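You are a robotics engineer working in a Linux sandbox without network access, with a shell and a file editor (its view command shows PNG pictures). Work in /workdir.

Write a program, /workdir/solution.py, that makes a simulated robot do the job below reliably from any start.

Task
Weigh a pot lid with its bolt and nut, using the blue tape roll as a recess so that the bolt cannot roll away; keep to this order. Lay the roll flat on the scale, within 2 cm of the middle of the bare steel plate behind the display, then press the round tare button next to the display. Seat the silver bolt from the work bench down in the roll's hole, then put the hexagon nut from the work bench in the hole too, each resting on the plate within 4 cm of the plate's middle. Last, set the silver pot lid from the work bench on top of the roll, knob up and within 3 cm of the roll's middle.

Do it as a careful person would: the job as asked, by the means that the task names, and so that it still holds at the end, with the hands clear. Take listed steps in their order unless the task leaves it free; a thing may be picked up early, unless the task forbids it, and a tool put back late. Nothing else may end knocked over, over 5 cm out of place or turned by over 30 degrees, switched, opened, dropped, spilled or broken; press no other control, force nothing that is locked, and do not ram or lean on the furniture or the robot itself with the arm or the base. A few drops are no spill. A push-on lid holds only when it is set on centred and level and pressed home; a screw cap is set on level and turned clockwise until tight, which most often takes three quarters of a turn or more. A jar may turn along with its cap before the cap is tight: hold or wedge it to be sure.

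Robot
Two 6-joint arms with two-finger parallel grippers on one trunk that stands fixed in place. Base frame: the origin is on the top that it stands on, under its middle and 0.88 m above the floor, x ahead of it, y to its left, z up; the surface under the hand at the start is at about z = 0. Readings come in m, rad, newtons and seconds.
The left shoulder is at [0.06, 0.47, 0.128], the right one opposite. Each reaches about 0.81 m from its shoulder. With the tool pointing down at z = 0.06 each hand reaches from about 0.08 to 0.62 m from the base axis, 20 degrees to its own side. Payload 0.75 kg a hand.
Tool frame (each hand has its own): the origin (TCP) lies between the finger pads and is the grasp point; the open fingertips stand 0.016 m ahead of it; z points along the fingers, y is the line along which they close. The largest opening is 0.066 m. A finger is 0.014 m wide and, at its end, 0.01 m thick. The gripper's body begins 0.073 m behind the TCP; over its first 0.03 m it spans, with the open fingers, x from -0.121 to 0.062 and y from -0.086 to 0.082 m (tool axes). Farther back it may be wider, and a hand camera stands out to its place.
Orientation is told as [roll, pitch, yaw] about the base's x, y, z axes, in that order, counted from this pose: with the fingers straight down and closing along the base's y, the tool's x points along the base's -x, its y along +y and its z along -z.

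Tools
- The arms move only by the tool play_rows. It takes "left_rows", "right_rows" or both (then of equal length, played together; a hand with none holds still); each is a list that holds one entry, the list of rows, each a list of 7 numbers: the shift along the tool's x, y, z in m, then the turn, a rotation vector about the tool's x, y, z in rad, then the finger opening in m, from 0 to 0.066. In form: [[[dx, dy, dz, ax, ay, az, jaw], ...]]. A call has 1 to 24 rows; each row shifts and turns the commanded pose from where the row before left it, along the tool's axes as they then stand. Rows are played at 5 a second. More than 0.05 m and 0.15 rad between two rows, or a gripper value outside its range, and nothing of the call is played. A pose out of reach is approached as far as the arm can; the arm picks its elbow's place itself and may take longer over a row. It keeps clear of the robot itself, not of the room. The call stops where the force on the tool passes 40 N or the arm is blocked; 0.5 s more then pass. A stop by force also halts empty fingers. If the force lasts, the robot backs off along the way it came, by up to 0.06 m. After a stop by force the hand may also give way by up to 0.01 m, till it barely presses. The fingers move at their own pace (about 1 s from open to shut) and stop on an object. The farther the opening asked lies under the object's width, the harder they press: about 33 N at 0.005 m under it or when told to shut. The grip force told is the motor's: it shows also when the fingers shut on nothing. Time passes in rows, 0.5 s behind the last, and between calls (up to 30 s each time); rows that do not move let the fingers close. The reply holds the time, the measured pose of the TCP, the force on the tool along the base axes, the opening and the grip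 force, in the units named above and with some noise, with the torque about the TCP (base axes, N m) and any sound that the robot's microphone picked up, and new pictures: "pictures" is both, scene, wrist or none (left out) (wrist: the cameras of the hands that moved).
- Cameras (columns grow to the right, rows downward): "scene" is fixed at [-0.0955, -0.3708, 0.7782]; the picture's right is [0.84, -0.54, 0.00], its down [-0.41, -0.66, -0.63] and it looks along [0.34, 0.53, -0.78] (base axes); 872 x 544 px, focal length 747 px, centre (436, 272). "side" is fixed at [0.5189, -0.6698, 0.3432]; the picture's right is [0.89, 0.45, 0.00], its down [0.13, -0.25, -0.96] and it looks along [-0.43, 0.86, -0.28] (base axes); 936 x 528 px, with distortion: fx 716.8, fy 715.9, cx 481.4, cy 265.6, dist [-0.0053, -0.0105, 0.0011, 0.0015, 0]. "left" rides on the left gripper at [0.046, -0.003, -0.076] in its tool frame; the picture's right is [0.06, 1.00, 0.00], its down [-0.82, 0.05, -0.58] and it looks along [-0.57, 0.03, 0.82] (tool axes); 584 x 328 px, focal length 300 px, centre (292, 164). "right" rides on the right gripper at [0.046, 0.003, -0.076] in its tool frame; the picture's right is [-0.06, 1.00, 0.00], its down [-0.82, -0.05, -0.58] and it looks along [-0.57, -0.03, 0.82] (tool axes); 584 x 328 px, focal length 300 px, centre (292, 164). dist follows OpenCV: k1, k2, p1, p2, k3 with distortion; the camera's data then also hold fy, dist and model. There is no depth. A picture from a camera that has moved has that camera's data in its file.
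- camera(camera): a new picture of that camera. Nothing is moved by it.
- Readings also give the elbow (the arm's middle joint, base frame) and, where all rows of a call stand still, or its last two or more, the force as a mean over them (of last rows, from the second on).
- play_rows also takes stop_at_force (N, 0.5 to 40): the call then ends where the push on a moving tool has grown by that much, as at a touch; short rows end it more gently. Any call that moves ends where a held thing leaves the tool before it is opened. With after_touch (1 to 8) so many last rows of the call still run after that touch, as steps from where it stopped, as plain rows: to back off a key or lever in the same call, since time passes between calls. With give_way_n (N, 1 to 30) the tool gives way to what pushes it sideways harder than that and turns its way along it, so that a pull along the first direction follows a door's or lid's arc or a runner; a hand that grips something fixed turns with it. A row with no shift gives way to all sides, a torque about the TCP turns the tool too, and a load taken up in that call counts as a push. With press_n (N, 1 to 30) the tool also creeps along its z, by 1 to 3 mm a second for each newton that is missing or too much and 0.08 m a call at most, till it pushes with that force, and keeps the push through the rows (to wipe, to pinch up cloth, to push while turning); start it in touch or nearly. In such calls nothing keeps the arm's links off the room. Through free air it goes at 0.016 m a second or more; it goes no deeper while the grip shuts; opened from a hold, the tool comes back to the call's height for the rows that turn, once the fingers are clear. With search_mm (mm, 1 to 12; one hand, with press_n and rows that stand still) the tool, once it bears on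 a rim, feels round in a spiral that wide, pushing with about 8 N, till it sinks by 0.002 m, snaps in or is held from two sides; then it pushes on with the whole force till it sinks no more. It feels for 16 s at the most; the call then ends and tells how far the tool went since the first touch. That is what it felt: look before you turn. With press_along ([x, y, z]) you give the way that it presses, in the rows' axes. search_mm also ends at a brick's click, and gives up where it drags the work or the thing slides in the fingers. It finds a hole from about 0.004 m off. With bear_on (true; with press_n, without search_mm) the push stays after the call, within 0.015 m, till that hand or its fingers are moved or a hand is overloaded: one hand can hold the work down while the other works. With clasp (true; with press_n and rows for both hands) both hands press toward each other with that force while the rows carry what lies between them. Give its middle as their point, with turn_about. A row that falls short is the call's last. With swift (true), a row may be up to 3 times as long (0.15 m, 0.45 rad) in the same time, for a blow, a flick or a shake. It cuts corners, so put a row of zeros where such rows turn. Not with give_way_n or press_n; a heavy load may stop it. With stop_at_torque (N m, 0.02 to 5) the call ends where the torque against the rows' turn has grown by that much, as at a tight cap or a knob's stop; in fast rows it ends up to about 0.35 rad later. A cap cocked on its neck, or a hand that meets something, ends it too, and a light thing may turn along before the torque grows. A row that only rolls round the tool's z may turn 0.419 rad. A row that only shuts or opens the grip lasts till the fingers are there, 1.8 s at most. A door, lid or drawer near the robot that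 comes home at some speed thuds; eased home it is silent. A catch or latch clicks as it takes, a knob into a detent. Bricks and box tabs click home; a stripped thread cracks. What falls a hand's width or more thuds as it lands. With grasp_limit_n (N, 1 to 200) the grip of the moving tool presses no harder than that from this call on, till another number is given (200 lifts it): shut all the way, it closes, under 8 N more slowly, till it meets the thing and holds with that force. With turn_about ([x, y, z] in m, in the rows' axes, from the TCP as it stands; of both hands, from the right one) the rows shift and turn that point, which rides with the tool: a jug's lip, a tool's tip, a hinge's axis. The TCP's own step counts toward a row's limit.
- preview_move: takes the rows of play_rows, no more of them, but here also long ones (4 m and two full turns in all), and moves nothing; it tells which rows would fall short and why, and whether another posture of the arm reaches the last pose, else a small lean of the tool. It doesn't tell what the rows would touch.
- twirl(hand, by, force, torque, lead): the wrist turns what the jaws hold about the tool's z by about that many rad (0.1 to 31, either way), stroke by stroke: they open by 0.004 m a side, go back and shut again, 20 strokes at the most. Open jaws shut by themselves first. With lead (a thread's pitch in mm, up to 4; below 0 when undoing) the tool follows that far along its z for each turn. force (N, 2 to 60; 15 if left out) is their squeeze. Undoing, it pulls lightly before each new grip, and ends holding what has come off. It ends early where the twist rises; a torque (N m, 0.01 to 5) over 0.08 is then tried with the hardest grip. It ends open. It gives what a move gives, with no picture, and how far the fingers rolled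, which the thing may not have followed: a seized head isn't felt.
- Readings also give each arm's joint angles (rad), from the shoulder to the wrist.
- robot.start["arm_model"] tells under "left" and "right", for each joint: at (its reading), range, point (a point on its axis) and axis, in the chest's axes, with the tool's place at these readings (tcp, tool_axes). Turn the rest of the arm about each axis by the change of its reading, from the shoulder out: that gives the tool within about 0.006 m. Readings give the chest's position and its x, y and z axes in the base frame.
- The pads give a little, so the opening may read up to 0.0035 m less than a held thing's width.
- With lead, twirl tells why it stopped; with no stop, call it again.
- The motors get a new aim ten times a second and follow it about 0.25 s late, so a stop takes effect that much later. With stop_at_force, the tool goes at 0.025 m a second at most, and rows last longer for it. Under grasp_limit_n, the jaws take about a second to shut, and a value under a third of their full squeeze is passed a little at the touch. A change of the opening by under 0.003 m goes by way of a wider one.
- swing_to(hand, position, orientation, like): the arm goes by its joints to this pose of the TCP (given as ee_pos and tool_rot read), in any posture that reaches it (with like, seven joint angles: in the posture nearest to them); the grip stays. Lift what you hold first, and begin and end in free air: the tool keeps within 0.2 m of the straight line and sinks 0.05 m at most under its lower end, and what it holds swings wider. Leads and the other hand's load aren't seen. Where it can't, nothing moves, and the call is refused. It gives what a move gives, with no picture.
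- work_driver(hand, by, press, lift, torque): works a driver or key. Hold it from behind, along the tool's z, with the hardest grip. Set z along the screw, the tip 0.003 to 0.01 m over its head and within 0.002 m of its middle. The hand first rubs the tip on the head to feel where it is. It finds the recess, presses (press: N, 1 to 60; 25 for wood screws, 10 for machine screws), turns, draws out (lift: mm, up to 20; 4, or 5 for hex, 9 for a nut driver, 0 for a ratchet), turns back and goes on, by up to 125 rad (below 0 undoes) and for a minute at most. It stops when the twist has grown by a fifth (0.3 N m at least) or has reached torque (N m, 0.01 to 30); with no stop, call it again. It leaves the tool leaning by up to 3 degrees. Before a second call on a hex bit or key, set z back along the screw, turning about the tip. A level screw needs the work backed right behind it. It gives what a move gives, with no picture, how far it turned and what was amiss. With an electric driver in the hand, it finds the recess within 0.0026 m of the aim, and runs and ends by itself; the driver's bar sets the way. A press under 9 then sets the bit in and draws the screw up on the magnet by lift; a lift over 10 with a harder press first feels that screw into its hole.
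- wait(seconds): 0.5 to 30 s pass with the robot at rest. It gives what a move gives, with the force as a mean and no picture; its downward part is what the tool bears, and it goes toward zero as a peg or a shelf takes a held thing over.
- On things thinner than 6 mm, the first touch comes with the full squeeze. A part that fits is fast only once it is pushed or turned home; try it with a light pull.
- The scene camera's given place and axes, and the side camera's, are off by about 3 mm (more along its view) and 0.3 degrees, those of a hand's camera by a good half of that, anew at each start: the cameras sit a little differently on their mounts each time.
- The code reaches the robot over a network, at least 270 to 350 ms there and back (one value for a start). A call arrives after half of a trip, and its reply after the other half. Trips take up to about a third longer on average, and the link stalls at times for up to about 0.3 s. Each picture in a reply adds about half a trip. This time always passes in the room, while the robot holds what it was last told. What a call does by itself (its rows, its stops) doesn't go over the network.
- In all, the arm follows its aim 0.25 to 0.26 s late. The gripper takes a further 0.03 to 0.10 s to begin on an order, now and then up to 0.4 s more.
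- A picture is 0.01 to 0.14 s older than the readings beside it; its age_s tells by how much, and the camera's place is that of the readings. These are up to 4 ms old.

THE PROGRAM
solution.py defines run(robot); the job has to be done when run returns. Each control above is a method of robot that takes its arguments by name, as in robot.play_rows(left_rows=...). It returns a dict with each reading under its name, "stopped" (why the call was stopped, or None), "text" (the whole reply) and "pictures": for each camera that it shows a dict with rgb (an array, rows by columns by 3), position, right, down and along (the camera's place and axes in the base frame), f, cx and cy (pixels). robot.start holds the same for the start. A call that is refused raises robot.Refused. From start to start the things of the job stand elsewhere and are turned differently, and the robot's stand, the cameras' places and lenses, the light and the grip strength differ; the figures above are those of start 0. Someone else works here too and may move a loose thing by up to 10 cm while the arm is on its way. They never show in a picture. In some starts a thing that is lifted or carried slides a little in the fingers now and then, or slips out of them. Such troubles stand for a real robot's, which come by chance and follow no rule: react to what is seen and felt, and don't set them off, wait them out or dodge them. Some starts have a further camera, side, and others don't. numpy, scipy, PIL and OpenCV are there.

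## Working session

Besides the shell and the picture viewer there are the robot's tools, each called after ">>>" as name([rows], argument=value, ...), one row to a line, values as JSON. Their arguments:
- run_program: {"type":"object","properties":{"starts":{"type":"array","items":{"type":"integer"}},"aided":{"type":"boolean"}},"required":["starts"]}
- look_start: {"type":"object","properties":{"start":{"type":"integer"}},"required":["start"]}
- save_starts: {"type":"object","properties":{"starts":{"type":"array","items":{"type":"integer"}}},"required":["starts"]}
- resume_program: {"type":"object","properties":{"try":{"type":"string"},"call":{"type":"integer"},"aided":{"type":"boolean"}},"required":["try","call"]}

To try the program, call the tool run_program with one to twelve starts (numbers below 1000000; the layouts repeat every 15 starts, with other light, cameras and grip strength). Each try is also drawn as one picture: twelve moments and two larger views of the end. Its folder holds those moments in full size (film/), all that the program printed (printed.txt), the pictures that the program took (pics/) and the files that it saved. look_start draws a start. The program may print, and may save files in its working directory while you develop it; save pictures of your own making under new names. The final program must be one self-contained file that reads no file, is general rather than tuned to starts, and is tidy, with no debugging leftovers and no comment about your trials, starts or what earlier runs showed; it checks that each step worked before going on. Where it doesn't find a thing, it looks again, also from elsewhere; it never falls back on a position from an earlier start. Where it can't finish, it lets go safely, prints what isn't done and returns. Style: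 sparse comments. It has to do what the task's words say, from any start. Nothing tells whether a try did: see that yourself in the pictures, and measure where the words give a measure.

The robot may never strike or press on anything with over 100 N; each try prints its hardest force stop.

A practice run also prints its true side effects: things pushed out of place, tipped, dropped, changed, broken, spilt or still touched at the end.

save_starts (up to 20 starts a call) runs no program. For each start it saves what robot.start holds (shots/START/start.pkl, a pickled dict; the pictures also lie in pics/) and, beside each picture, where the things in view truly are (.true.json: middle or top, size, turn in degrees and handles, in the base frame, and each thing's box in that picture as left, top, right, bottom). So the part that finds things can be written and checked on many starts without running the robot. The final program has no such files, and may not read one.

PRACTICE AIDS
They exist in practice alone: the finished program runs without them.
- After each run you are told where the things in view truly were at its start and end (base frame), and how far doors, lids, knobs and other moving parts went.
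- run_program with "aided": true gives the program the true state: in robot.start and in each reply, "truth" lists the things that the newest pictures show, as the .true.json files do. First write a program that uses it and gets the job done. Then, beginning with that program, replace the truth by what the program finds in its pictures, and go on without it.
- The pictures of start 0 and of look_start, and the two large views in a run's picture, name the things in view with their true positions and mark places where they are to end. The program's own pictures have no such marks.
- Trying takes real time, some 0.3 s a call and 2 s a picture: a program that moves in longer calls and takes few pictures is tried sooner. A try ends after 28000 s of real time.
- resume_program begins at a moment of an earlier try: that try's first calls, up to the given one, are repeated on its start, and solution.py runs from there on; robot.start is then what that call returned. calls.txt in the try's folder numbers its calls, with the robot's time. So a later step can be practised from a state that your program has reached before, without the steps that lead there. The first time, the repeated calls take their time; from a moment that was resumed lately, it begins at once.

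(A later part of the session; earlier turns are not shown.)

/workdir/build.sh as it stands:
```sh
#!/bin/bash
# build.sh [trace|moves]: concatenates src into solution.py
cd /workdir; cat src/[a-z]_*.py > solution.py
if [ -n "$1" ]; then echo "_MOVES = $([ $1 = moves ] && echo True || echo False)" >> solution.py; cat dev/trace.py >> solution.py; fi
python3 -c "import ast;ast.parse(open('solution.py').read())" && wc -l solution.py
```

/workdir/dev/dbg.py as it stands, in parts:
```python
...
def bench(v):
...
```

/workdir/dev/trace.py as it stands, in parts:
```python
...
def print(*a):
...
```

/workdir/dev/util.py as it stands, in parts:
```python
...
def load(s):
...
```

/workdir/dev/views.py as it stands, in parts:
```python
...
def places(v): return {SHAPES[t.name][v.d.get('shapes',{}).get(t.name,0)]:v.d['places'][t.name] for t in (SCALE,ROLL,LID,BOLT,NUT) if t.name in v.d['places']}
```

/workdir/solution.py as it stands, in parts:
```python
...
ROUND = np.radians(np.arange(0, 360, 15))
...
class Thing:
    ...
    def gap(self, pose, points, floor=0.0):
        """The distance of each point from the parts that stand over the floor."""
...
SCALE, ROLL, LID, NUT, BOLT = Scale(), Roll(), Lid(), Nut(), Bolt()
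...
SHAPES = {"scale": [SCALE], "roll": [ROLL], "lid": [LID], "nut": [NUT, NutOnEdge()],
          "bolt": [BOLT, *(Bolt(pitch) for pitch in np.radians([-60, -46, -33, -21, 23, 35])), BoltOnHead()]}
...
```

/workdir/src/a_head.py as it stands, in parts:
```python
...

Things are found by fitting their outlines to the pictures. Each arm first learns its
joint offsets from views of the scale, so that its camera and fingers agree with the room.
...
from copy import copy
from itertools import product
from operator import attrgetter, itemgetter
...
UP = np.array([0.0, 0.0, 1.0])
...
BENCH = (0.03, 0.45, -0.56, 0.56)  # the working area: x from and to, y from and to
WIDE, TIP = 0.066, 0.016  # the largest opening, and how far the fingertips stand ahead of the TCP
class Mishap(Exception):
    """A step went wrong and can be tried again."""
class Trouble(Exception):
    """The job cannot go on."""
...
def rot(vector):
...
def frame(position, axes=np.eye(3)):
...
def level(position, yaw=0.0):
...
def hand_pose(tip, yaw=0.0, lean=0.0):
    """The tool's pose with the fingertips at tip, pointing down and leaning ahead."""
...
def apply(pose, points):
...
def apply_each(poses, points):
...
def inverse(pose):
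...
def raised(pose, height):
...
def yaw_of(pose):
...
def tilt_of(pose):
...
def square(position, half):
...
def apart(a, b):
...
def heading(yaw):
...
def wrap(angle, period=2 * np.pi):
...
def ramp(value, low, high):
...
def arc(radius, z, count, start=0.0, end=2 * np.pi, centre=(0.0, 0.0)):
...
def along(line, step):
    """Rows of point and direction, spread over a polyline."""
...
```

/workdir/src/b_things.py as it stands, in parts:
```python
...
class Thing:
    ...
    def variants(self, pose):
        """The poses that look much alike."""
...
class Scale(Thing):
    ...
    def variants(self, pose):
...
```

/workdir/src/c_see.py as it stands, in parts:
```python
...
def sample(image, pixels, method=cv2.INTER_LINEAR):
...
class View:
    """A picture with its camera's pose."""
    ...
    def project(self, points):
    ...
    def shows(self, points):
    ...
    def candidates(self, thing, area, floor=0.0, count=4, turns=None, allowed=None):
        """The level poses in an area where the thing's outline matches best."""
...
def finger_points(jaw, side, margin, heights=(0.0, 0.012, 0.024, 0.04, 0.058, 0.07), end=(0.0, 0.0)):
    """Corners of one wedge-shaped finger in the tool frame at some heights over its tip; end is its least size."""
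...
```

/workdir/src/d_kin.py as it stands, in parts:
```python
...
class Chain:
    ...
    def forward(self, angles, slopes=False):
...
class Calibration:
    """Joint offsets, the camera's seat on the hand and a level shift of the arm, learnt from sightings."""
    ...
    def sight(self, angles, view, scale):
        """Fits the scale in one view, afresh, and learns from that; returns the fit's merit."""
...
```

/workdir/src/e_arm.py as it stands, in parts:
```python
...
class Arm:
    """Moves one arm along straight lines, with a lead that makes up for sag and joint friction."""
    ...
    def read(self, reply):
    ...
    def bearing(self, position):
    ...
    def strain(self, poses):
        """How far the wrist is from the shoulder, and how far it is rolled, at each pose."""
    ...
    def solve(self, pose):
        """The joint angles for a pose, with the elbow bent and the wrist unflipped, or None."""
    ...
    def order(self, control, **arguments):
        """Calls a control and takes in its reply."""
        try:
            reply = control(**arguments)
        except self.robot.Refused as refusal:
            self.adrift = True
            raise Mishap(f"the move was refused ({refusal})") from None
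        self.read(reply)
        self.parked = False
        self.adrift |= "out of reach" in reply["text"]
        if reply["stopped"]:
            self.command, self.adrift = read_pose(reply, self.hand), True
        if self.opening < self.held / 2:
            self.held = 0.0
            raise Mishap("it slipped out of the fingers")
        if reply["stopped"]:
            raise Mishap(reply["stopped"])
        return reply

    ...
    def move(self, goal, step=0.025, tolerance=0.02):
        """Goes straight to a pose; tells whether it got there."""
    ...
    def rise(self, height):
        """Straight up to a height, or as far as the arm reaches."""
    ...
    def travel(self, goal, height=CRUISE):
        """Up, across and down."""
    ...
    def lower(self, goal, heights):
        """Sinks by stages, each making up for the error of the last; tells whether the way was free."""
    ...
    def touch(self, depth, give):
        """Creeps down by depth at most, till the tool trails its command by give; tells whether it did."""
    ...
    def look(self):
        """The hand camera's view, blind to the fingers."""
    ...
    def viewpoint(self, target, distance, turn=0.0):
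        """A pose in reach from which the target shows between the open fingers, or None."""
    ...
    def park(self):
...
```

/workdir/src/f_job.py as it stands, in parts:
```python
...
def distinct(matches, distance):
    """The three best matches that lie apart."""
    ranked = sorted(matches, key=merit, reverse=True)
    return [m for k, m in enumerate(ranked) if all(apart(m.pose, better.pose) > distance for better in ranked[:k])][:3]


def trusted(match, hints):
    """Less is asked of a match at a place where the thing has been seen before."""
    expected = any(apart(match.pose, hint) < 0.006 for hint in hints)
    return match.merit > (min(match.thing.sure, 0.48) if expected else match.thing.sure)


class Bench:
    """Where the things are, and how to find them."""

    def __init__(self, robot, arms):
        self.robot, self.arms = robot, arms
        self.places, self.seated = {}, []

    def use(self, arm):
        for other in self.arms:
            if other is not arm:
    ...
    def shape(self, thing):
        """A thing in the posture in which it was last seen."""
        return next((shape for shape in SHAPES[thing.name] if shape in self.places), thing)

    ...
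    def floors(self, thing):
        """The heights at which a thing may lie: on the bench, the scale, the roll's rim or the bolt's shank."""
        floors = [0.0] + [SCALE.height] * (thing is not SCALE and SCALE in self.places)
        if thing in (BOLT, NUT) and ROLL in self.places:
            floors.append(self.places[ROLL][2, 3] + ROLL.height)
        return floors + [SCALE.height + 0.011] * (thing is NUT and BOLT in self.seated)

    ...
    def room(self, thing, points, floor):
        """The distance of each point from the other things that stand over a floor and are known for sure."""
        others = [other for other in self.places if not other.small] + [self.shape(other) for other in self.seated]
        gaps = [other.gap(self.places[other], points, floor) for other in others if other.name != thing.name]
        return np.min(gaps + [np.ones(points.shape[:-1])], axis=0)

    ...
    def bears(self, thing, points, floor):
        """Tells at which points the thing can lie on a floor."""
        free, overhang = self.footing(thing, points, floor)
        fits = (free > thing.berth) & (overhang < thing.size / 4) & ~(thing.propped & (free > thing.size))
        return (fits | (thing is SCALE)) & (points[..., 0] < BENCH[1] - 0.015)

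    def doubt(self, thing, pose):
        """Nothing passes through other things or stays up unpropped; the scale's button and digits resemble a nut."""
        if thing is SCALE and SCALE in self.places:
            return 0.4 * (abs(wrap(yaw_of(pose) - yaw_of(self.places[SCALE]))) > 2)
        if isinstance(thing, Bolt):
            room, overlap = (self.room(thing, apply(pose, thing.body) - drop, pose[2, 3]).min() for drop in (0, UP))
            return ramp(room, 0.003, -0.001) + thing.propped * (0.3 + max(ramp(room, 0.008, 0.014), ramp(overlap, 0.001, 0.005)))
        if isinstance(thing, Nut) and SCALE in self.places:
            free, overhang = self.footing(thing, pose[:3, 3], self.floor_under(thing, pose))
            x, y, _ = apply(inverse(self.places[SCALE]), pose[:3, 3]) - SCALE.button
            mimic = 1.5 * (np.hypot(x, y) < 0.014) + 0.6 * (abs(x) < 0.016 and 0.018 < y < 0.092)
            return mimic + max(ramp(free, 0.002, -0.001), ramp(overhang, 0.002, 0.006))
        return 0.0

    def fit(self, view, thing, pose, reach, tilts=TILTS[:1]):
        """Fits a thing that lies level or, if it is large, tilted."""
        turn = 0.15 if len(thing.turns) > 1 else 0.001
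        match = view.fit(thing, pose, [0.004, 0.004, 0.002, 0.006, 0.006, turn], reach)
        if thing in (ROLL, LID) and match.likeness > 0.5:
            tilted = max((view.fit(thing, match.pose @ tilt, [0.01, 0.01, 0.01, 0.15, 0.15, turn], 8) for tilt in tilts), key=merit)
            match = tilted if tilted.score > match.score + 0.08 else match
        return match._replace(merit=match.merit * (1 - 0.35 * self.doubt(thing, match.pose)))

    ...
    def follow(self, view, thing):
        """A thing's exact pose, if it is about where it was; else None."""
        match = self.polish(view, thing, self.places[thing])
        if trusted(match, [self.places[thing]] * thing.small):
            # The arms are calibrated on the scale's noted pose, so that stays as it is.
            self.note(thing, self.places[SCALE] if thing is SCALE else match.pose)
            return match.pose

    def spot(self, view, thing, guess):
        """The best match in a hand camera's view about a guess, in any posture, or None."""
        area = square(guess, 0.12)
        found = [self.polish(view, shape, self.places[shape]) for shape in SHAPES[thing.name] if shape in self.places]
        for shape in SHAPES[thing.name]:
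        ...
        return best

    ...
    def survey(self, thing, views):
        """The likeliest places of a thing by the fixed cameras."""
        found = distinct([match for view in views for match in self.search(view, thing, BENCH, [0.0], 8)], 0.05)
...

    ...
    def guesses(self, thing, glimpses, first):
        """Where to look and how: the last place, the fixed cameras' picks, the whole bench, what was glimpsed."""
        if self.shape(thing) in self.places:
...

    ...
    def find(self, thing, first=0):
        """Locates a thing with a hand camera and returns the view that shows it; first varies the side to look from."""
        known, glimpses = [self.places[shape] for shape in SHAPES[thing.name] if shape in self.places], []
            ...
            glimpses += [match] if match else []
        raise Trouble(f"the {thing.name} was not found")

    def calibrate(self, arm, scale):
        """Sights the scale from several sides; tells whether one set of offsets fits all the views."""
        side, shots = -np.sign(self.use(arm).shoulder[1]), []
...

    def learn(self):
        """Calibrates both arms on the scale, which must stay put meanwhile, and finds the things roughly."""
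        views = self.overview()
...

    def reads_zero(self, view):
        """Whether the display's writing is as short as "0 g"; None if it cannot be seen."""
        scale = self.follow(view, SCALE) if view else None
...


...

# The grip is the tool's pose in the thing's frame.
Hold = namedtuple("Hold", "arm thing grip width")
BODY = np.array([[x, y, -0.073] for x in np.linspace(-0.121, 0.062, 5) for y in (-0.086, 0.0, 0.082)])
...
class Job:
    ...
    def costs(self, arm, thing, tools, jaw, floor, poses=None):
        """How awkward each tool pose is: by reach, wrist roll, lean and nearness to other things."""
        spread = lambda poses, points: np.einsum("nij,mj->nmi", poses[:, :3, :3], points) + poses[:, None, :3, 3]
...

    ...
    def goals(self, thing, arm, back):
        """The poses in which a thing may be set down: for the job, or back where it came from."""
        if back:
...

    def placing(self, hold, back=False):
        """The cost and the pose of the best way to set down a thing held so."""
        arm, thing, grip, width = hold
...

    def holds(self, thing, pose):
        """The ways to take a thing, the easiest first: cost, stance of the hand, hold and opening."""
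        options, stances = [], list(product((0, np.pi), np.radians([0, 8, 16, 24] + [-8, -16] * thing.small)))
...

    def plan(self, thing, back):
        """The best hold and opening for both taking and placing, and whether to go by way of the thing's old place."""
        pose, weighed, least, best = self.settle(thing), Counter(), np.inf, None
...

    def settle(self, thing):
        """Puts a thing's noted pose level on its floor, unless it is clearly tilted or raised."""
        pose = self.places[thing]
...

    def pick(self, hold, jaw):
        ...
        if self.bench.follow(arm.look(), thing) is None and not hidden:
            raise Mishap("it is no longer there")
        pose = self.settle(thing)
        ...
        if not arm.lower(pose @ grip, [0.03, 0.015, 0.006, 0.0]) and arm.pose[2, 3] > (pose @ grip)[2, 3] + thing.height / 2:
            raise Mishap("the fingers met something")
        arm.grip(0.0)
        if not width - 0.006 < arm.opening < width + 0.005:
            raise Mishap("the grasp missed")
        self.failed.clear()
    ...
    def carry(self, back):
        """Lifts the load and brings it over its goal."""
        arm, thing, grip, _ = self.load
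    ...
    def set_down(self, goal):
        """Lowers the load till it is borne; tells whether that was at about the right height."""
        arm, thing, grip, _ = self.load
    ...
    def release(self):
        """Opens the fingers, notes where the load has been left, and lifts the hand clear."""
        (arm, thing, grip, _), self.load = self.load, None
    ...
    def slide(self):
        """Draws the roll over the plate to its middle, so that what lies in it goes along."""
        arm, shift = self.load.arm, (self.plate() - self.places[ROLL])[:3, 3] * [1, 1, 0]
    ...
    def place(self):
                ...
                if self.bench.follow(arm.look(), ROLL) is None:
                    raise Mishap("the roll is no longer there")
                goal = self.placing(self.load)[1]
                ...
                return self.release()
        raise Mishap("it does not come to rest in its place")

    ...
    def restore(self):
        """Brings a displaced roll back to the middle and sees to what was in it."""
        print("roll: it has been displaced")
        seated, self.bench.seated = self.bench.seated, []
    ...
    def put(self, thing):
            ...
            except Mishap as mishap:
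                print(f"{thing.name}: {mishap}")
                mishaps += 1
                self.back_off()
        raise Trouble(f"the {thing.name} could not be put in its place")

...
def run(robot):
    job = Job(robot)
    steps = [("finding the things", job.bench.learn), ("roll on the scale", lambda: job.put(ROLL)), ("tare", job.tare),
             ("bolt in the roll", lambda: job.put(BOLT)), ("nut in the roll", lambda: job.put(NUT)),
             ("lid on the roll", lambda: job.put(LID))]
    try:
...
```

```bash
cd /workdir && python3 - <<'E'
p='/workdir/src/e_arm.py'; s=open(p).read()
a='''            self.adrift = True
            raise Mishap(f"the move was refused'''
assert a in s
s=s.replace(a,'''            self.command, self.adrift = self.chain.forward(self.angles), True
            raise Mishap(f"the move was refused''')
open(p,'w').write(s)
E
cat > src/f_bench.py <<'E'


# ---------------------------------------------------------------- the bench

TILTS = [np.eye(4)] + [frame(UP * 0.025 * tilt, rot(tilt * heading(yaw + 3.5 * tilt)))
                       for tilt in (0.15, 0.3) for yaw in ROUND[::4]]


def distinct(matches, distance):
    """The three best matches that lie apart."""
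    ranked = sorted(matches, key=merit, reverse=True)
    return [match for k, match in enumerate(ranked)
            if all(apart(match.pose, better.pose) > distance for better in ranked[:k])][:3]


def trusted(match, hints):
    """Less is asked of a match at a place where the thing has been seen before."""
    expected = any(apart(match.pose, hint) < 0.006 for hint in hints)
    return match.merit > (min(match.thing.sure, 0.48) if expected else match.thing.sure)


class Bench:
    """Where the things are, and how to find them."""

    def __init__(self, robot, arms):
        self.robot, self.arms = robot, arms
        self.places, self.seated = {}, []

    def use(self, arm):
        for other in self.arms:
            if other is not arm:
                other.park()
        return arm

    def by_nearness(self, position):
        return sorted(self.arms, key=lambda arm: np.linalg.norm(arm.shoulder - position) - 0.15 * (not arm.parked))

    def shape(self, thing):
        """A thing in the posture in which it was last seen."""
        return next((shape for shape in SHAPES[thing.name] if shape in self.places), thing)

    def note(self, thing, pose):
        if thing is ROLL:
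            for inner in map(self.shape, self.seated):
                self.places[inner] = frame((pose - self.places[ROLL])[:3, 3] * [1, 1, 0]) @ self.places[inner]
        self.places.pop(self.shape(thing), None)
        self.places[thing] = pose

    def floors(self, thing):
        """The heights at which a thing may lie: on the bench, the scale, the roll's rim or the bolt's shank."""
        floors = [0.0]
        if thing is not SCALE and SCALE in self.places:
            floors.append(SCALE.height)
        if thing in (BOLT, NUT) and ROLL in self.places:
            floors.append(self.places[ROLL][2, 3] + ROLL.height)
        if thing is NUT and BOLT in self.seated:
            floors.append(SCALE.height + 0.011)
        return floors

    def floor_under(self, thing, pose):
        return min(self.floors(thing), key=lambda z: abs(z - pose[2, 3]))

    def room(self, thing, points, floor):
        """The distance of each point from the other things that stand over a floor and are known for sure."""
        others = [other for other in self.places if not other.small] + [self.shape(other) for other in self.seated]
        gaps = [other.gap(self.places[other], points, floor) for other in others if other.name != thing.name]
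        return np.min(gaps + [np.ones(points.shape[:-1])], axis=0)

    def footing(self, thing, points, floor):
        """How far each point is, in plan, from what stands over a floor and from what makes that floor."""
        return self.room(thing, points - UP, floor), self.room(thing, points - UP, floor - 0.008) * (floor > 0)

    def bears(self, thing, points, floor):
        """Tells at which points the thing can lie on a floor."""
        free, overhang = self.footing(thing, points, floor)
        fits = (free > thing.berth) & (overhang < thing.size / 4) & ~(thing.propped & (free > thing.size))
        return (fits | (thing is SCALE)) & (points[..., 0] < BENCH[1] - 0.015)

    def doubt(self, thing, pose):
        """Nothing passes through other things or stays up unpropped; the scale's button and digits resemble a nut."""
        if thing is SCALE and SCALE in self.places:
            return 0.7 * (abs(wrap(yaw_of(pose) - yaw_of(self.places[SCALE]))) > 2)
        if isinstance(thing, Bolt):
            room, plan = (self.room(thing, apply(pose, thing.body) - drop, pose[2, 3]).min() for drop in (0, UP))
            unpropped = max(ramp(room, 0.008, 0.014), ramp(plan, 0.001, 0.005))
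            return ramp(room, 0.003, -0.001) + thing.propped * (0.3 + unpropped)
        if isinstance(thing, Nut) and SCALE in self.places:
            free, overhang = self.footing(thing, pose[:3, 3], self.floor_under(thing, pose))
            x, y, _ = apply(inverse(self.places[SCALE]), pose[:3, 3]) - SCALE.button
            mimic = 1.5 * (np.hypot(x, y) < 0.014) + 0.6 * (abs(x) < 0.016 and 0.018 < y < 0.092)
            return mimic + max(ramp(free, 0.002, -0.001), ramp(overhang, 0.002, 0.006))
        return 0.0

    def fit(self, view, thing, pose, reach, tilts=TILTS[:1]):
        """Fits a thing that lies level or, if it is large, tilted."""
        turn = 0.15 if len(thing.turns) > 1 else 0.001
        match = view.fit(thing, pose, [0.004, 0.004, 0.002, 0.006, 0.006, turn], reach)
        if thing in (ROLL, LID) and match.likeness > 0.5:
            loose = [0.01, 0.01, 0.01, 0.15, 0.15, turn]
            tilted = max((view.fit(thing, match.pose @ tilt, loose, 8) for tilt in tilts), key=merit)
            match = tilted if tilted.score > match.score + 0.08 else match
        return match._replace(merit=match.merit * (1 - 0.35 * self.doubt(thing, match.pose)))

    def polish(self, view, thing, pose):
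        best = max((self.fit(view, thing, variant @ jitter, 3 if thing.small else 6)
                    for variant in thing.variants(pose) for jitter in thing.jitters), key=merit)
        for _ in range(2 if thing in (ROLL, LID) else 0):
            tilted = self.fit(view, thing, best.pose, 3, TILTS)
            best = tilted if tilted.merit > best.merit + 0.05 else best
        return best

    def search(self, view, thing, area, floors, count=4):
        found = []
        for floor in floors:
            for pose in view.candidates(thing, area, floor, count, allowed=partial(self.bears, thing, floor=floor)):
                found += [self.fit(view, thing, variant, 3 if thing.small else 4) for variant in thing.variants(pose)]
        found = [max(match, self.polish(view, thing, match.pose), key=merit) for match in distinct(found, thing.size)]
        return distinct(found, thing.size)

    def follow(self, view, thing):
        """A thing's exact pose, if it is about where it was; else None."""
        match = self.polish(view, thing, self.places[thing])
        if not trusted(match, [self.places[thing]] if thing.small else []):
            return None
        # The arms are calibrated on the scale's noted pose, so that stays as it is.
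        if thing is not SCALE:
            self.note(thing, match.pose)
        return match.pose

    def spot(self, view, thing, guess):
        """The best match in a hand camera's view about a guess, in any posture, or None."""
        area = square(guess, 0.12)
        found = [self.polish(view, shape, self.places[shape]) for shape in SHAPES[thing.name] if shape in self.places]
        for shape in SHAPES[thing.name]:
            found += self.search(view, shape, area, self.floors(shape))
            best = max(found, key=merit, default=None)
            if best and best.merit > best.thing.sure + 0.1:
                area = square(best.pose[:3, 3], 0.02)
        return best

    def overview(self):
        self.use(None)
        names = [name for name in ("scene", "side") if name in self.robot.start["pictures"]]
        return [View(self.robot.camera(camera=name)["pictures"][name]) for name in names]

    def survey(self, thing, views):
        """The likeliest places of a thing by the fixed cameras."""
        found = distinct([match for view in views for match in self.search(view, thing, BENCH, [0.0], 8)], 0.05)
        return [level([*m.pose[:2, 3], 0.0], yaw_of(m.pose)) for m in found if m.merit > 0.6 * thing.sure]

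    def sides(self, position, first=0):
        """A place, with each arm and turn of the hand to look at it."""
        return product([position], self.by_nearness(position), np.roll([0.0, 0.8, -0.8], -first))

    def guesses(self, thing, glimpses, first):
        """Where to look and how: the last place, the fixed cameras' picks, the whole bench, what was glimpsed."""
        if self.shape(thing) in self.places:
            yield from self.sides(self.places[self.shape(thing)][:3, 3], first)
        for pose in self.survey(thing, self.overview()):
            yield pose[:3, 3], None, 0.0
        for y, x in product((-0.16, -0.32, 0.0, 0.16, 0.32), (0.2, 0.35)):
            yield np.array([x, y, 0.0]), None, 0.0
        for glimpse in distinct(glimpses, 0.02):
            yield from self.sides(glimpse.pose[:3, 3])

    def views(self, guesses, distance):
        """Takes a hand camera's view of each guess that is in reach."""
        for position, arm, turn in guesses:
            arm = arm or self.by_nearness(position)[0]
            pose = arm.viewpoint(position, distance, turn)
            if pose is not None:
                self.use(arm).travel(pose)
                arm.grip(WIDE)
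                yield position, arm.look()

    def find(self, thing, first=0):
        """Locates a thing with a hand camera and returns the view that shows it; first varies the side to look from."""
        known, glimpses = [self.places[shape] for shape in SHAPES[thing.name] if shape in self.places], []
        for guess, view in self.views(self.guesses(thing, glimpses, first), thing.distance):
            for other in (ROLL, LID, *self.seated):
                near = other in self.places and apart(self.places[other], frame(guess)) < other.size + 0.06
                if near and other is not thing:
                    self.follow(view, other)
            match = self.spot(view, thing, guess)
            if match is None:
                continue
            if trusted(match, known + [glimpse.pose for glimpse in glimpses if glimpse.merit > 0.42]):
                self.note(match.thing, match.pose)
                return view
            glimpses.append(match)
        raise Trouble(f"the {thing.name} was not found")

    def calibrate(self, arm, scale):
        """Sights the scale from several sides; tells whether one set of offsets fits all the views."""
        side, shots = -np.sign(self.use(arm).shoulder[1]), []
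        for distance, turn in [(0.33, -0.8), (0.3, 0.0), (0.27, 0.8), (0.23, -0.3)]:
            pose = arm.viewpoint(apply(scale, [-0.012, 0, 0]), distance, turn * side)
            if pose is not None:
                arm.travel(pose, min(pose[2, 3], 0.17))
                view = arm.look()
                shots.append((arm.angles, view))
        models = [Calibration(arm.chain, arm.model.nominal) for _ in shots]
        merits = [model.learn(shots[k:] + shots[:k], scale) for k, model in enumerate(models)]
        if len(shots) < 3 or np.min(merits, axis=1).max() < SCALE.sure:
            return False
        arm.model = models[np.sum(merits, axis=1).argmax()]
        return True

    def learn(self, attempt):
        """Calibrates both arms on the scale, which must stay put meanwhile, and finds the things roughly."""
        earlier = self.overview()
        self.places.clear()
        self.places.update((SCALE, pose) for pose in self.survey(SCALE, earlier)[:1])
        if SCALE not in self.places or attempt > 1:
            self.find(SCALE)
        scale = self.places[SCALE]
        if not all(self.calibrate(arm, scale) for arm in reversed(self.arms)):
            raise Mishap("the views of the scale disagree")
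        later = self.overview()
        before, after = (max(self.fit(view, SCALE, scale, 3).merit for view in views) for views in (earlier, later))
        if after < 0.7 * before:
            raise Mishap("the scale has moved")
        for thing in (ROLL, LID, BOLT, NUT):
            self.places.update((thing, pose) for pose in self.survey(thing, later)[:1])

    def reads_zero(self, view):
        """Whether the display's writing is as short as "0 g"; None if it cannot be seen."""
        scale = self.follow(view, SCALE)
        if scale is None:
            return None
        y, x = np.meshgrid(np.linspace(0.028, -0.028, 113), np.linspace(0.01, -0.01, 41))
        points = apply(scale, SCALE.display + np.dstack([x, y, np.zeros_like(x)]))
        if not view.shows(points.reshape(-1, 3)).all():
            return None
        grey = sample(view.rgb, view.project(points))[..., 1].astype(float)
        dark, light = np.percentile(grey, [2, 75])
        inked = np.flatnonzero((grey < (dark + light) / 2)[:, 4:-4].sum(0) > 2)
        return np.ptp(inked) * 0.0005 < 0.03 if len(inked) and dark < 0.8 * light else None
E
rm src/f_job.py; cat > src/g_job.py <<'E'


# ---------------------------------------------------------------- the job

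# The grip is the tool's pose in the thing's frame.
Hold = namedtuple("Hold", "arm thing grip width")
PALM = np.array([[x, y, -0.073] for x in np.linspace(-0.121, 0.062, 5) for y in (-0.086, 0.0, 0.082)])
CARRY, TRIES = 0.065, 12


class Job:
    """Plans and makes the moves, and checks each by sight."""

    def __init__(self, robot):
        self.arms = [Arm(robot, hand) for hand in ("right", "left")]
        self.bench = Bench(robot, self.arms)
        self.places, self.homes, self.failed, self.load = self.bench.places, {}, [], None

    def costs(self, arm, thing, tools, jaw, floor, poses=None):
        """How awkward each tool pose is: by reach, wrist roll, lean and nearness to other things."""
        lifted = tools.copy()
        lifted[:, 2, 3] += CARRY - floor
        reach, roll = arm.strain(lifted)
        cost = 3 * np.clip((reach - 0.555) / 0.03, 0, None) ** 2 + (roll / 1.5) ** 4 + 6 * (1 + tools[:, 2, 2])
        cost[(reach > arm.REACH) | (np.abs(roll) > 2.4)] = np.inf
        fingers = [finger_points(jaw, side, 0.001, np.r_[0:0.031:0.005, 0.045, 0.06], (0.014, 0.01)) for side in (-1, 1)]
        palm = apply_each(tools, PALM)
        points = np.hstack([apply_each(tools, np.vstack(fingers)), palm])
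        cost += 1e4 * np.maximum(-0.001 - points[..., 2].min(1), 0)
        if poses is not None and thing.small:
            points = np.hstack([points, apply_each(poses, thing.hull)])
        for other, pose in self.places.items():
            if other is not thing:
                cost += 20 * np.exp(-other.gap(pose, points, floor).min(1) / 0.003)
        behind = np.maximum(BENCH[1] + 0.025 - palm[..., 0], palm[..., 2] - 0.15).min(1)
        trunk = np.hypot(palm[..., 0], palm[..., 1]).min(1) - 0.05
        return cost + 8 * np.exp(-behind / 0.01) + 8 * np.exp(-trunk / 0.01)

    def plate(self):
        return self.places[SCALE] @ frame(SCALE.plate)

    def goals(self, thing, arm, back):
        """The poses in which a thing may be set down: for the job, or back where it came from."""
        if back:
            return [self.homes[thing.name] @ level(0, turn) @ thing.topple for turn in thing.alike]
        if thing is ROLL:
            return [level([*self.plate()[:2, 3], SCALE.height], turn) for turn in thing.alike]
        hole = np.array([*self.places[ROLL][:2, 3], SCALE.height])
        if thing is LID:
            return [level(hole + UP * (ROLL.height - LID.hollow), turn) for turn in thing.alike]
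        if thing is BOLT:
            # Across the other arm's way and a little towards it, to leave room for the nut.
            way = next(other for other in self.arms if other is not arm).bearing(hole)
            spot = hole - 0.008 * heading(way)
            return [level(spot, way + turn) @ frame([0.001, 0, 0]) for turn in (-np.pi / 2, np.pi / 2)]
        rings = [arc(radius, 0, count)[:-1] for radius, count in ((0.007, 8), (0.011, 16), (0.015, 24), (0.019, 24))]
        spots = hole + np.vstack(rings)
        spots = spots[np.linalg.norm(spots - self.plate()[:3, 3], axis=1) < 0.031]
        return [level(spot, turn) for spot in spots for turn in ROUND]

    def placing(self, hold, back=False):
        """The cost and the pose of the best way to set down a thing held so."""
        arm, thing, grip, width = hold
        poses = np.array(self.goals(thing, arm, back))
        costs = self.costs(arm, thing, poses @ grip, width + 0.007, poses[0, 2, 3], poses)
        return costs.min(), poses[costs.argmin()]

    def holds(self, thing, pose):
        """The ways to take a thing, the easiest first: cost, stance of the hand, hold and opening."""
        leans = np.radians([0, 8, 16, 24, -8, -16] if thing.small else [0, 8, 16, 24])
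        options, stances = [], list(product((0, np.pi), leans))
        # On the roll's rim, the fingers must stay well over the wall.
        lift = 0.002 if thing.small and pose[2, 3] > SCALE.height + 0.01 else 0.0
        for arm, pinch, share in product(self.arms, thing.pinches, (1, 0.5)):
            jaw = min(pinch.width + 2 * share * thing.slack, WIDE)
            grips = np.array([hand_pose(pinch.tip + UP * (lift + 0.005 * abs(lean)), pinch.turn + flip, lean)
                              for flip, lean in stances])
            costs = self.costs(arm, thing, pose @ grips, jaw, pose[2, 3]) + pinch.cost + 4 * (1 - share)
            for tool in self.failed:
                costs += 3 * np.exp(-(((pose @ grips - tool) * [2, 2, 2, 60]) ** 2).sum((1, 2)))
            options += [(cost, stance, Hold(arm, thing, grip, pinch.width), jaw)
                        for cost, stance, grip in zip(costs, stances, grips)]
        return sorted(options, key=itemgetter(0))

    def plan(self, thing, back):
        """The best hold and opening for both taking and placing, and whether to go by way of the thing's old place."""
        pose, weighed, least, best = self.settle(thing), Counter(), np.inf, None
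        astray = thing.small and apart(pose, self.homes.get(thing.name, pose)) > 0.04
        for cost, stance, hold, jaw in self.holds(thing, pose):
            if cost < least and weighed[hold.arm, stance] < 4 and hold.arm.solve(pose @ hold.grip) is not None:
                weighed[hold.arm, stance] += 1
                for detour in {back, back or astray}:
                    total = cost + self.placing(hold, detour)[0] + 5 * detour
                    if total < least:
                        least, best = total, (hold, jaw, detour)
        if best is None:
            raise Mishap("it is out of reach")
        return best

    def settle(self, thing):
        """Puts a thing's noted pose level on its floor, unless it is clearly tilted or raised."""
        pose = self.places[thing]
        floor = self.bench.floor_under(thing, pose)
        if tilt_of(pose) < 0.06 and abs(floor - pose[2, 3]) < 0.005:
            self.places[thing] = level([*pose[:2, 3], floor], yaw_of(pose))
        return self.places[thing]

    def pick(self, hold, jaw):
        arm, thing, grip, width = hold
        planned = self.places[thing]
        self.bench.use(arm).travel(raised(planned @ grip @ frame([0.02, 0, 0]), 0.055))
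        arm.grip(WIDE)
        # A thing that has been found here again and again may be hidden from just above.
        hidden = sum(apart(tool, planned @ grip) < 0.015 for tool in self.failed) > 1
        self.failed.append(planned @ grip)
        if self.bench.follow(arm.look(), thing) is None and not hidden:
            raise Mishap("it is no longer there")
        pose = self.settle(thing)
        if abs(wrap(yaw_of(pose) - yaw_of(planned))) > 2:
            grip = thing.variants(np.eye(4))[-1] @ grip
        tool = pose @ grip
        arm.grip(jaw)
        if not arm.lower(tool, [0.03, 0.015, 0.006, 0.0]) and arm.pose[2, 3] > tool[2, 3] + thing.height / 2:
            raise Mishap("the fingers met something")
        arm.grip(0.0)
        if not width - 0.006 < arm.opening < width + 0.005:
            raise Mishap("the grasp missed")
        self.failed.clear()
        self.homes.setdefault(thing.name, pose)
        # The fingers centre the thing along the line on which they close.
        off, closing = (inverse(pose) @ arm.pose - grip)[:3, 3], grip[:3, 1]
        arm.held, self.load = arm.opening, hold._replace(grip=frame(off - (off @ closing) * closing) @ grip)

    def carry(self, back):
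        """Lifts the load and brings it over its goal."""
        arm, thing, grip, _ = self.load
        height = max(CARRY, self.places[thing][2, 3] + 0.025) + grip[2, 3]
        goal = self.placing(self.load, back)[1]
        arm.rise(height)
        arm.travel(raised(goal @ grip, CARRY - goal[2, 3]), height)
        return goal

    def set_down(self, goal):
        """Lowers the load till it is borne; tells whether that was at about the right height."""
        arm, thing, grip, _ = self.load
        borne = not arm.lower(goal @ grip, [0.034, 0.022, 0.013, 0.005]) or arm.touch(0.014, 0.0025)
        return borne and arm.pose[2, 3] - (goal @ grip)[2, 3] < (0.005 if thing.small else 0.018)

    def release(self):
        """Opens the fingers, notes where the load has been left, and lifts the hand clear."""
        (arm, thing, grip, _), self.load = self.load, None
        self.places[thing] = arm.pose @ inverse(grip)
        arm.grip(arm.opening + (0.009 if thing.small else 0.02))
        arm.rise(max(arm.CRUISE, arm.pose[2, 3] + 0.05))

    def slide(self):
        """Draws the roll over the plate to its middle, so that what lies in it goes along."""
        arm, shift = self.load.arm, (self.plate() - self.places[ROLL])[:3, 3] * [1, 1, 0]
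        arm.move(frame(shift + 0.002 * UP) @ arm.pose, 0.005)
        self.release()

    def place(self):
        arm, thing = self.load[:2]
        if thing is ROLL and self.in_place(ROLL, 0.025):
            return self.slide()
        for _ in range(3):
            goal = self.carry(False)
            if thing.small:
                if self.bench.follow(arm.look(), ROLL) is None:
                    raise Mishap("the roll is no longer there")
                goal = self.placing(self.load)[1]
            if self.set_down(goal):
                return self.release()
        raise Mishap("it does not come to rest in its place")

    def back_off(self):
        """Takes back to the bench what is still held, or else sets it down on the spot, and lifts the hands clear."""
        if self.load:
            arm, borne = self.load.arm, False
            with suppress(Mishap):
                borne = arm.held and self.set_down(self.carry(True))
            with suppress(Mishap):
                if arm.held and not borne:
                    arm.touch(0.15, 0.004)
            with suppress(Mishap):
                self.release()
        for arm in self.arms:
            with suppress(Mishap):
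                if not arm.parked:
                    arm.grip(max(arm.opening + 0.009, arm.jaw))
                    arm.rise(arm.CRUISE)

    def in_place(self, thing, slack=0.0):
        pose, plate = self.places[thing], self.plate()
        over = pose[2, 3] - SCALE.height
        if thing is ROLL:
            return apart(pose, plate) < 0.007 + slack and abs(over) < 0.006 and tilt_of(pose) < 0.09
        if thing is LID:
            return apart(pose, self.places[ROLL]) < 0.02 and 0.006 < over < 0.02 and tilt_of(pose) < 0.12
        outmost = np.linalg.norm((apply(pose, thing.hull) - self.places[ROLL][:3, 3])[:, :2], axis=1).max()
        seated = abs(over) < 0.006 and (thing is BOLT or isinstance(thing, Nut))
        return seated and outmost < ROLL.hole + 0.004 and apart(pose, plate) < 0.037

    def restore(self):
        """Brings a displaced roll back to the middle and sees to what was in it."""
        print("roll: it has been displaced")
        seated, self.bench.seated = self.bench.seated, []
        for thing in [ROLL, *seated]:
            self.put(thing)

    def confirm(self, view, thing):
        """Finds a thing anew unless the view shows it where it was."""
        pose = self.bench.follow(view, thing)
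        if pose is None or apart(pose, self.places[thing]) > 0.005:
            self.bench.find(thing)

    def put(self, thing):
        """Looks for a thing and moves it, till it is seen to be in its place."""
        mishaps = 0
        for attempt in range(TRIES + 1):
            try:
                view = self.bench.find(thing, mishaps)
                shape = self.bench.shape(thing)
                covering = thing is LID and apart(self.places[LID], self.places[ROLL]) < 0.125
                needs_roll = thing is not ROLL and not covering
                if attempt:
                    self.confirm(view, SCALE)
                if attempt and needs_roll:
                    self.confirm(view, ROLL)
                if needs_roll and not self.in_place(ROLL, 0.002 if thing.small else 0.008):
                    self.restore()
                elif self.in_place(shape):
                    if thing.small:
                        self.bench.seated.append(thing)
                    return
                elif attempt < TRIES:
                    hold, jaw, back = self.plan(shape, covering or (thing is BOLT and shape.odd))
                    self.pick(hold, jaw)
                    (self.back_off if back else self.place)()
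            except Mishap as mishap:
                print(f"{thing.name}: {mishap}")
                mishaps += 1
                self.back_off()
        raise Trouble(f"the {thing.name} could not be put in its place")

    def tare(self, attempt):
        """Presses the button with the shut fingers, a little harder at each attempt, and reads the display."""
        if attempt:
            self.bench.find(SCALE)
        button, display = apply(self.settle(SCALE), [SCALE.button, SCALE.display])
        arm = self.bench.use(self.bench.by_nearness(button)[0])
        tools = np.array([hand_pose(button, turn) for turn in ROUND])
        tool = tools[self.costs(arm, None, tools, 0.0, SCALE.height).argmin()]
        arm.travel(raised(tool, 0.06))
        arm.grip(0.0)
        if arm.lower(tool, [0.028, 0.013, 0.004]):
            arm.touch(0.012, 0.004 + 0.001 * attempt)
        arm.rise(arm.CRUISE)
        readings = (self.bench.reads_zero(view) for _, view in self.bench.views(self.bench.sides(display), 0.21))
        if not next((zero for zero in readings if zero is not None), False):
            raise Mishap("the display is not seen to read zero")

    def persist(self, step):
        """Repeats a step till it goes through without a mishap."""
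        for attempt in range(5):
            try:
                return step(attempt)
            except Mishap as mishap:
                print(f"{step.__name__}: {mishap}")
                self.back_off()
        raise Trouble("the step fails again and again")


def run(robot):
    job = Job(robot)
    steps = [("find the things", job.persist, job.bench.learn),
             ("roll on the scale", job.put, ROLL),
             ("tare", job.persist, job.tare),
             ("bolt in the roll", job.put, BOLT),
             ("nut in the roll", job.put, NUT),
             ("lid on the roll", job.put, LID)]
    for done, (_, step, argument) in enumerate(steps):
        try:
            step(argument)
        except Exception as trouble:
            print(f"Stopped: {trouble}. Not done: {', '.join(name for name, _, _ in steps[done:])}.")
            job.back_off()
            break
    else:
        print("Done.")
    for arm in job.arms:
        with suppress(Mishap):
            arm.park()
E
sed -i 's/^from itertools import product/from functools import partial\nfrom itertools import product/' src/a_head.py
./build.sh; awk 'length>120{print FILENAME":"FNR": "length}' src/*.py
```

```text
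1357 solution.py
src/g_job.py:26: 121
```

```bash
cd /workdir; ls src dev backup; awk 'length>120{print FILENAME": "FNR}' src/*.py
```

```text
backup:
solution_v1.py
src_v1

dev:
an1.py
an2.py
an3.py
base.py
cal.pkl
core.py
dbg.py
err.pkl
fit0.py
t1.py
t10.py
t11.py
t12.py
t13.py
t14.py
t15.py
t16.py
t17.py
t18.py
t19.py
t2.py
t20.py
t21.py
t22.py
t23.py
t24.py
t25.py
t26.py
t27.py
t28.py
t29.py
t3.py
t30.py
t31.py
t32.py
t4.py
t5.py
t6.py
t7.py
t8.py
t9.py
trace.py
util.py
views.py

src:
a_head.py
b_things.py
c_see.py
d_kin.py
e_arm.py
f_bench.py
g_job.py
src/g_job.py: 26
```

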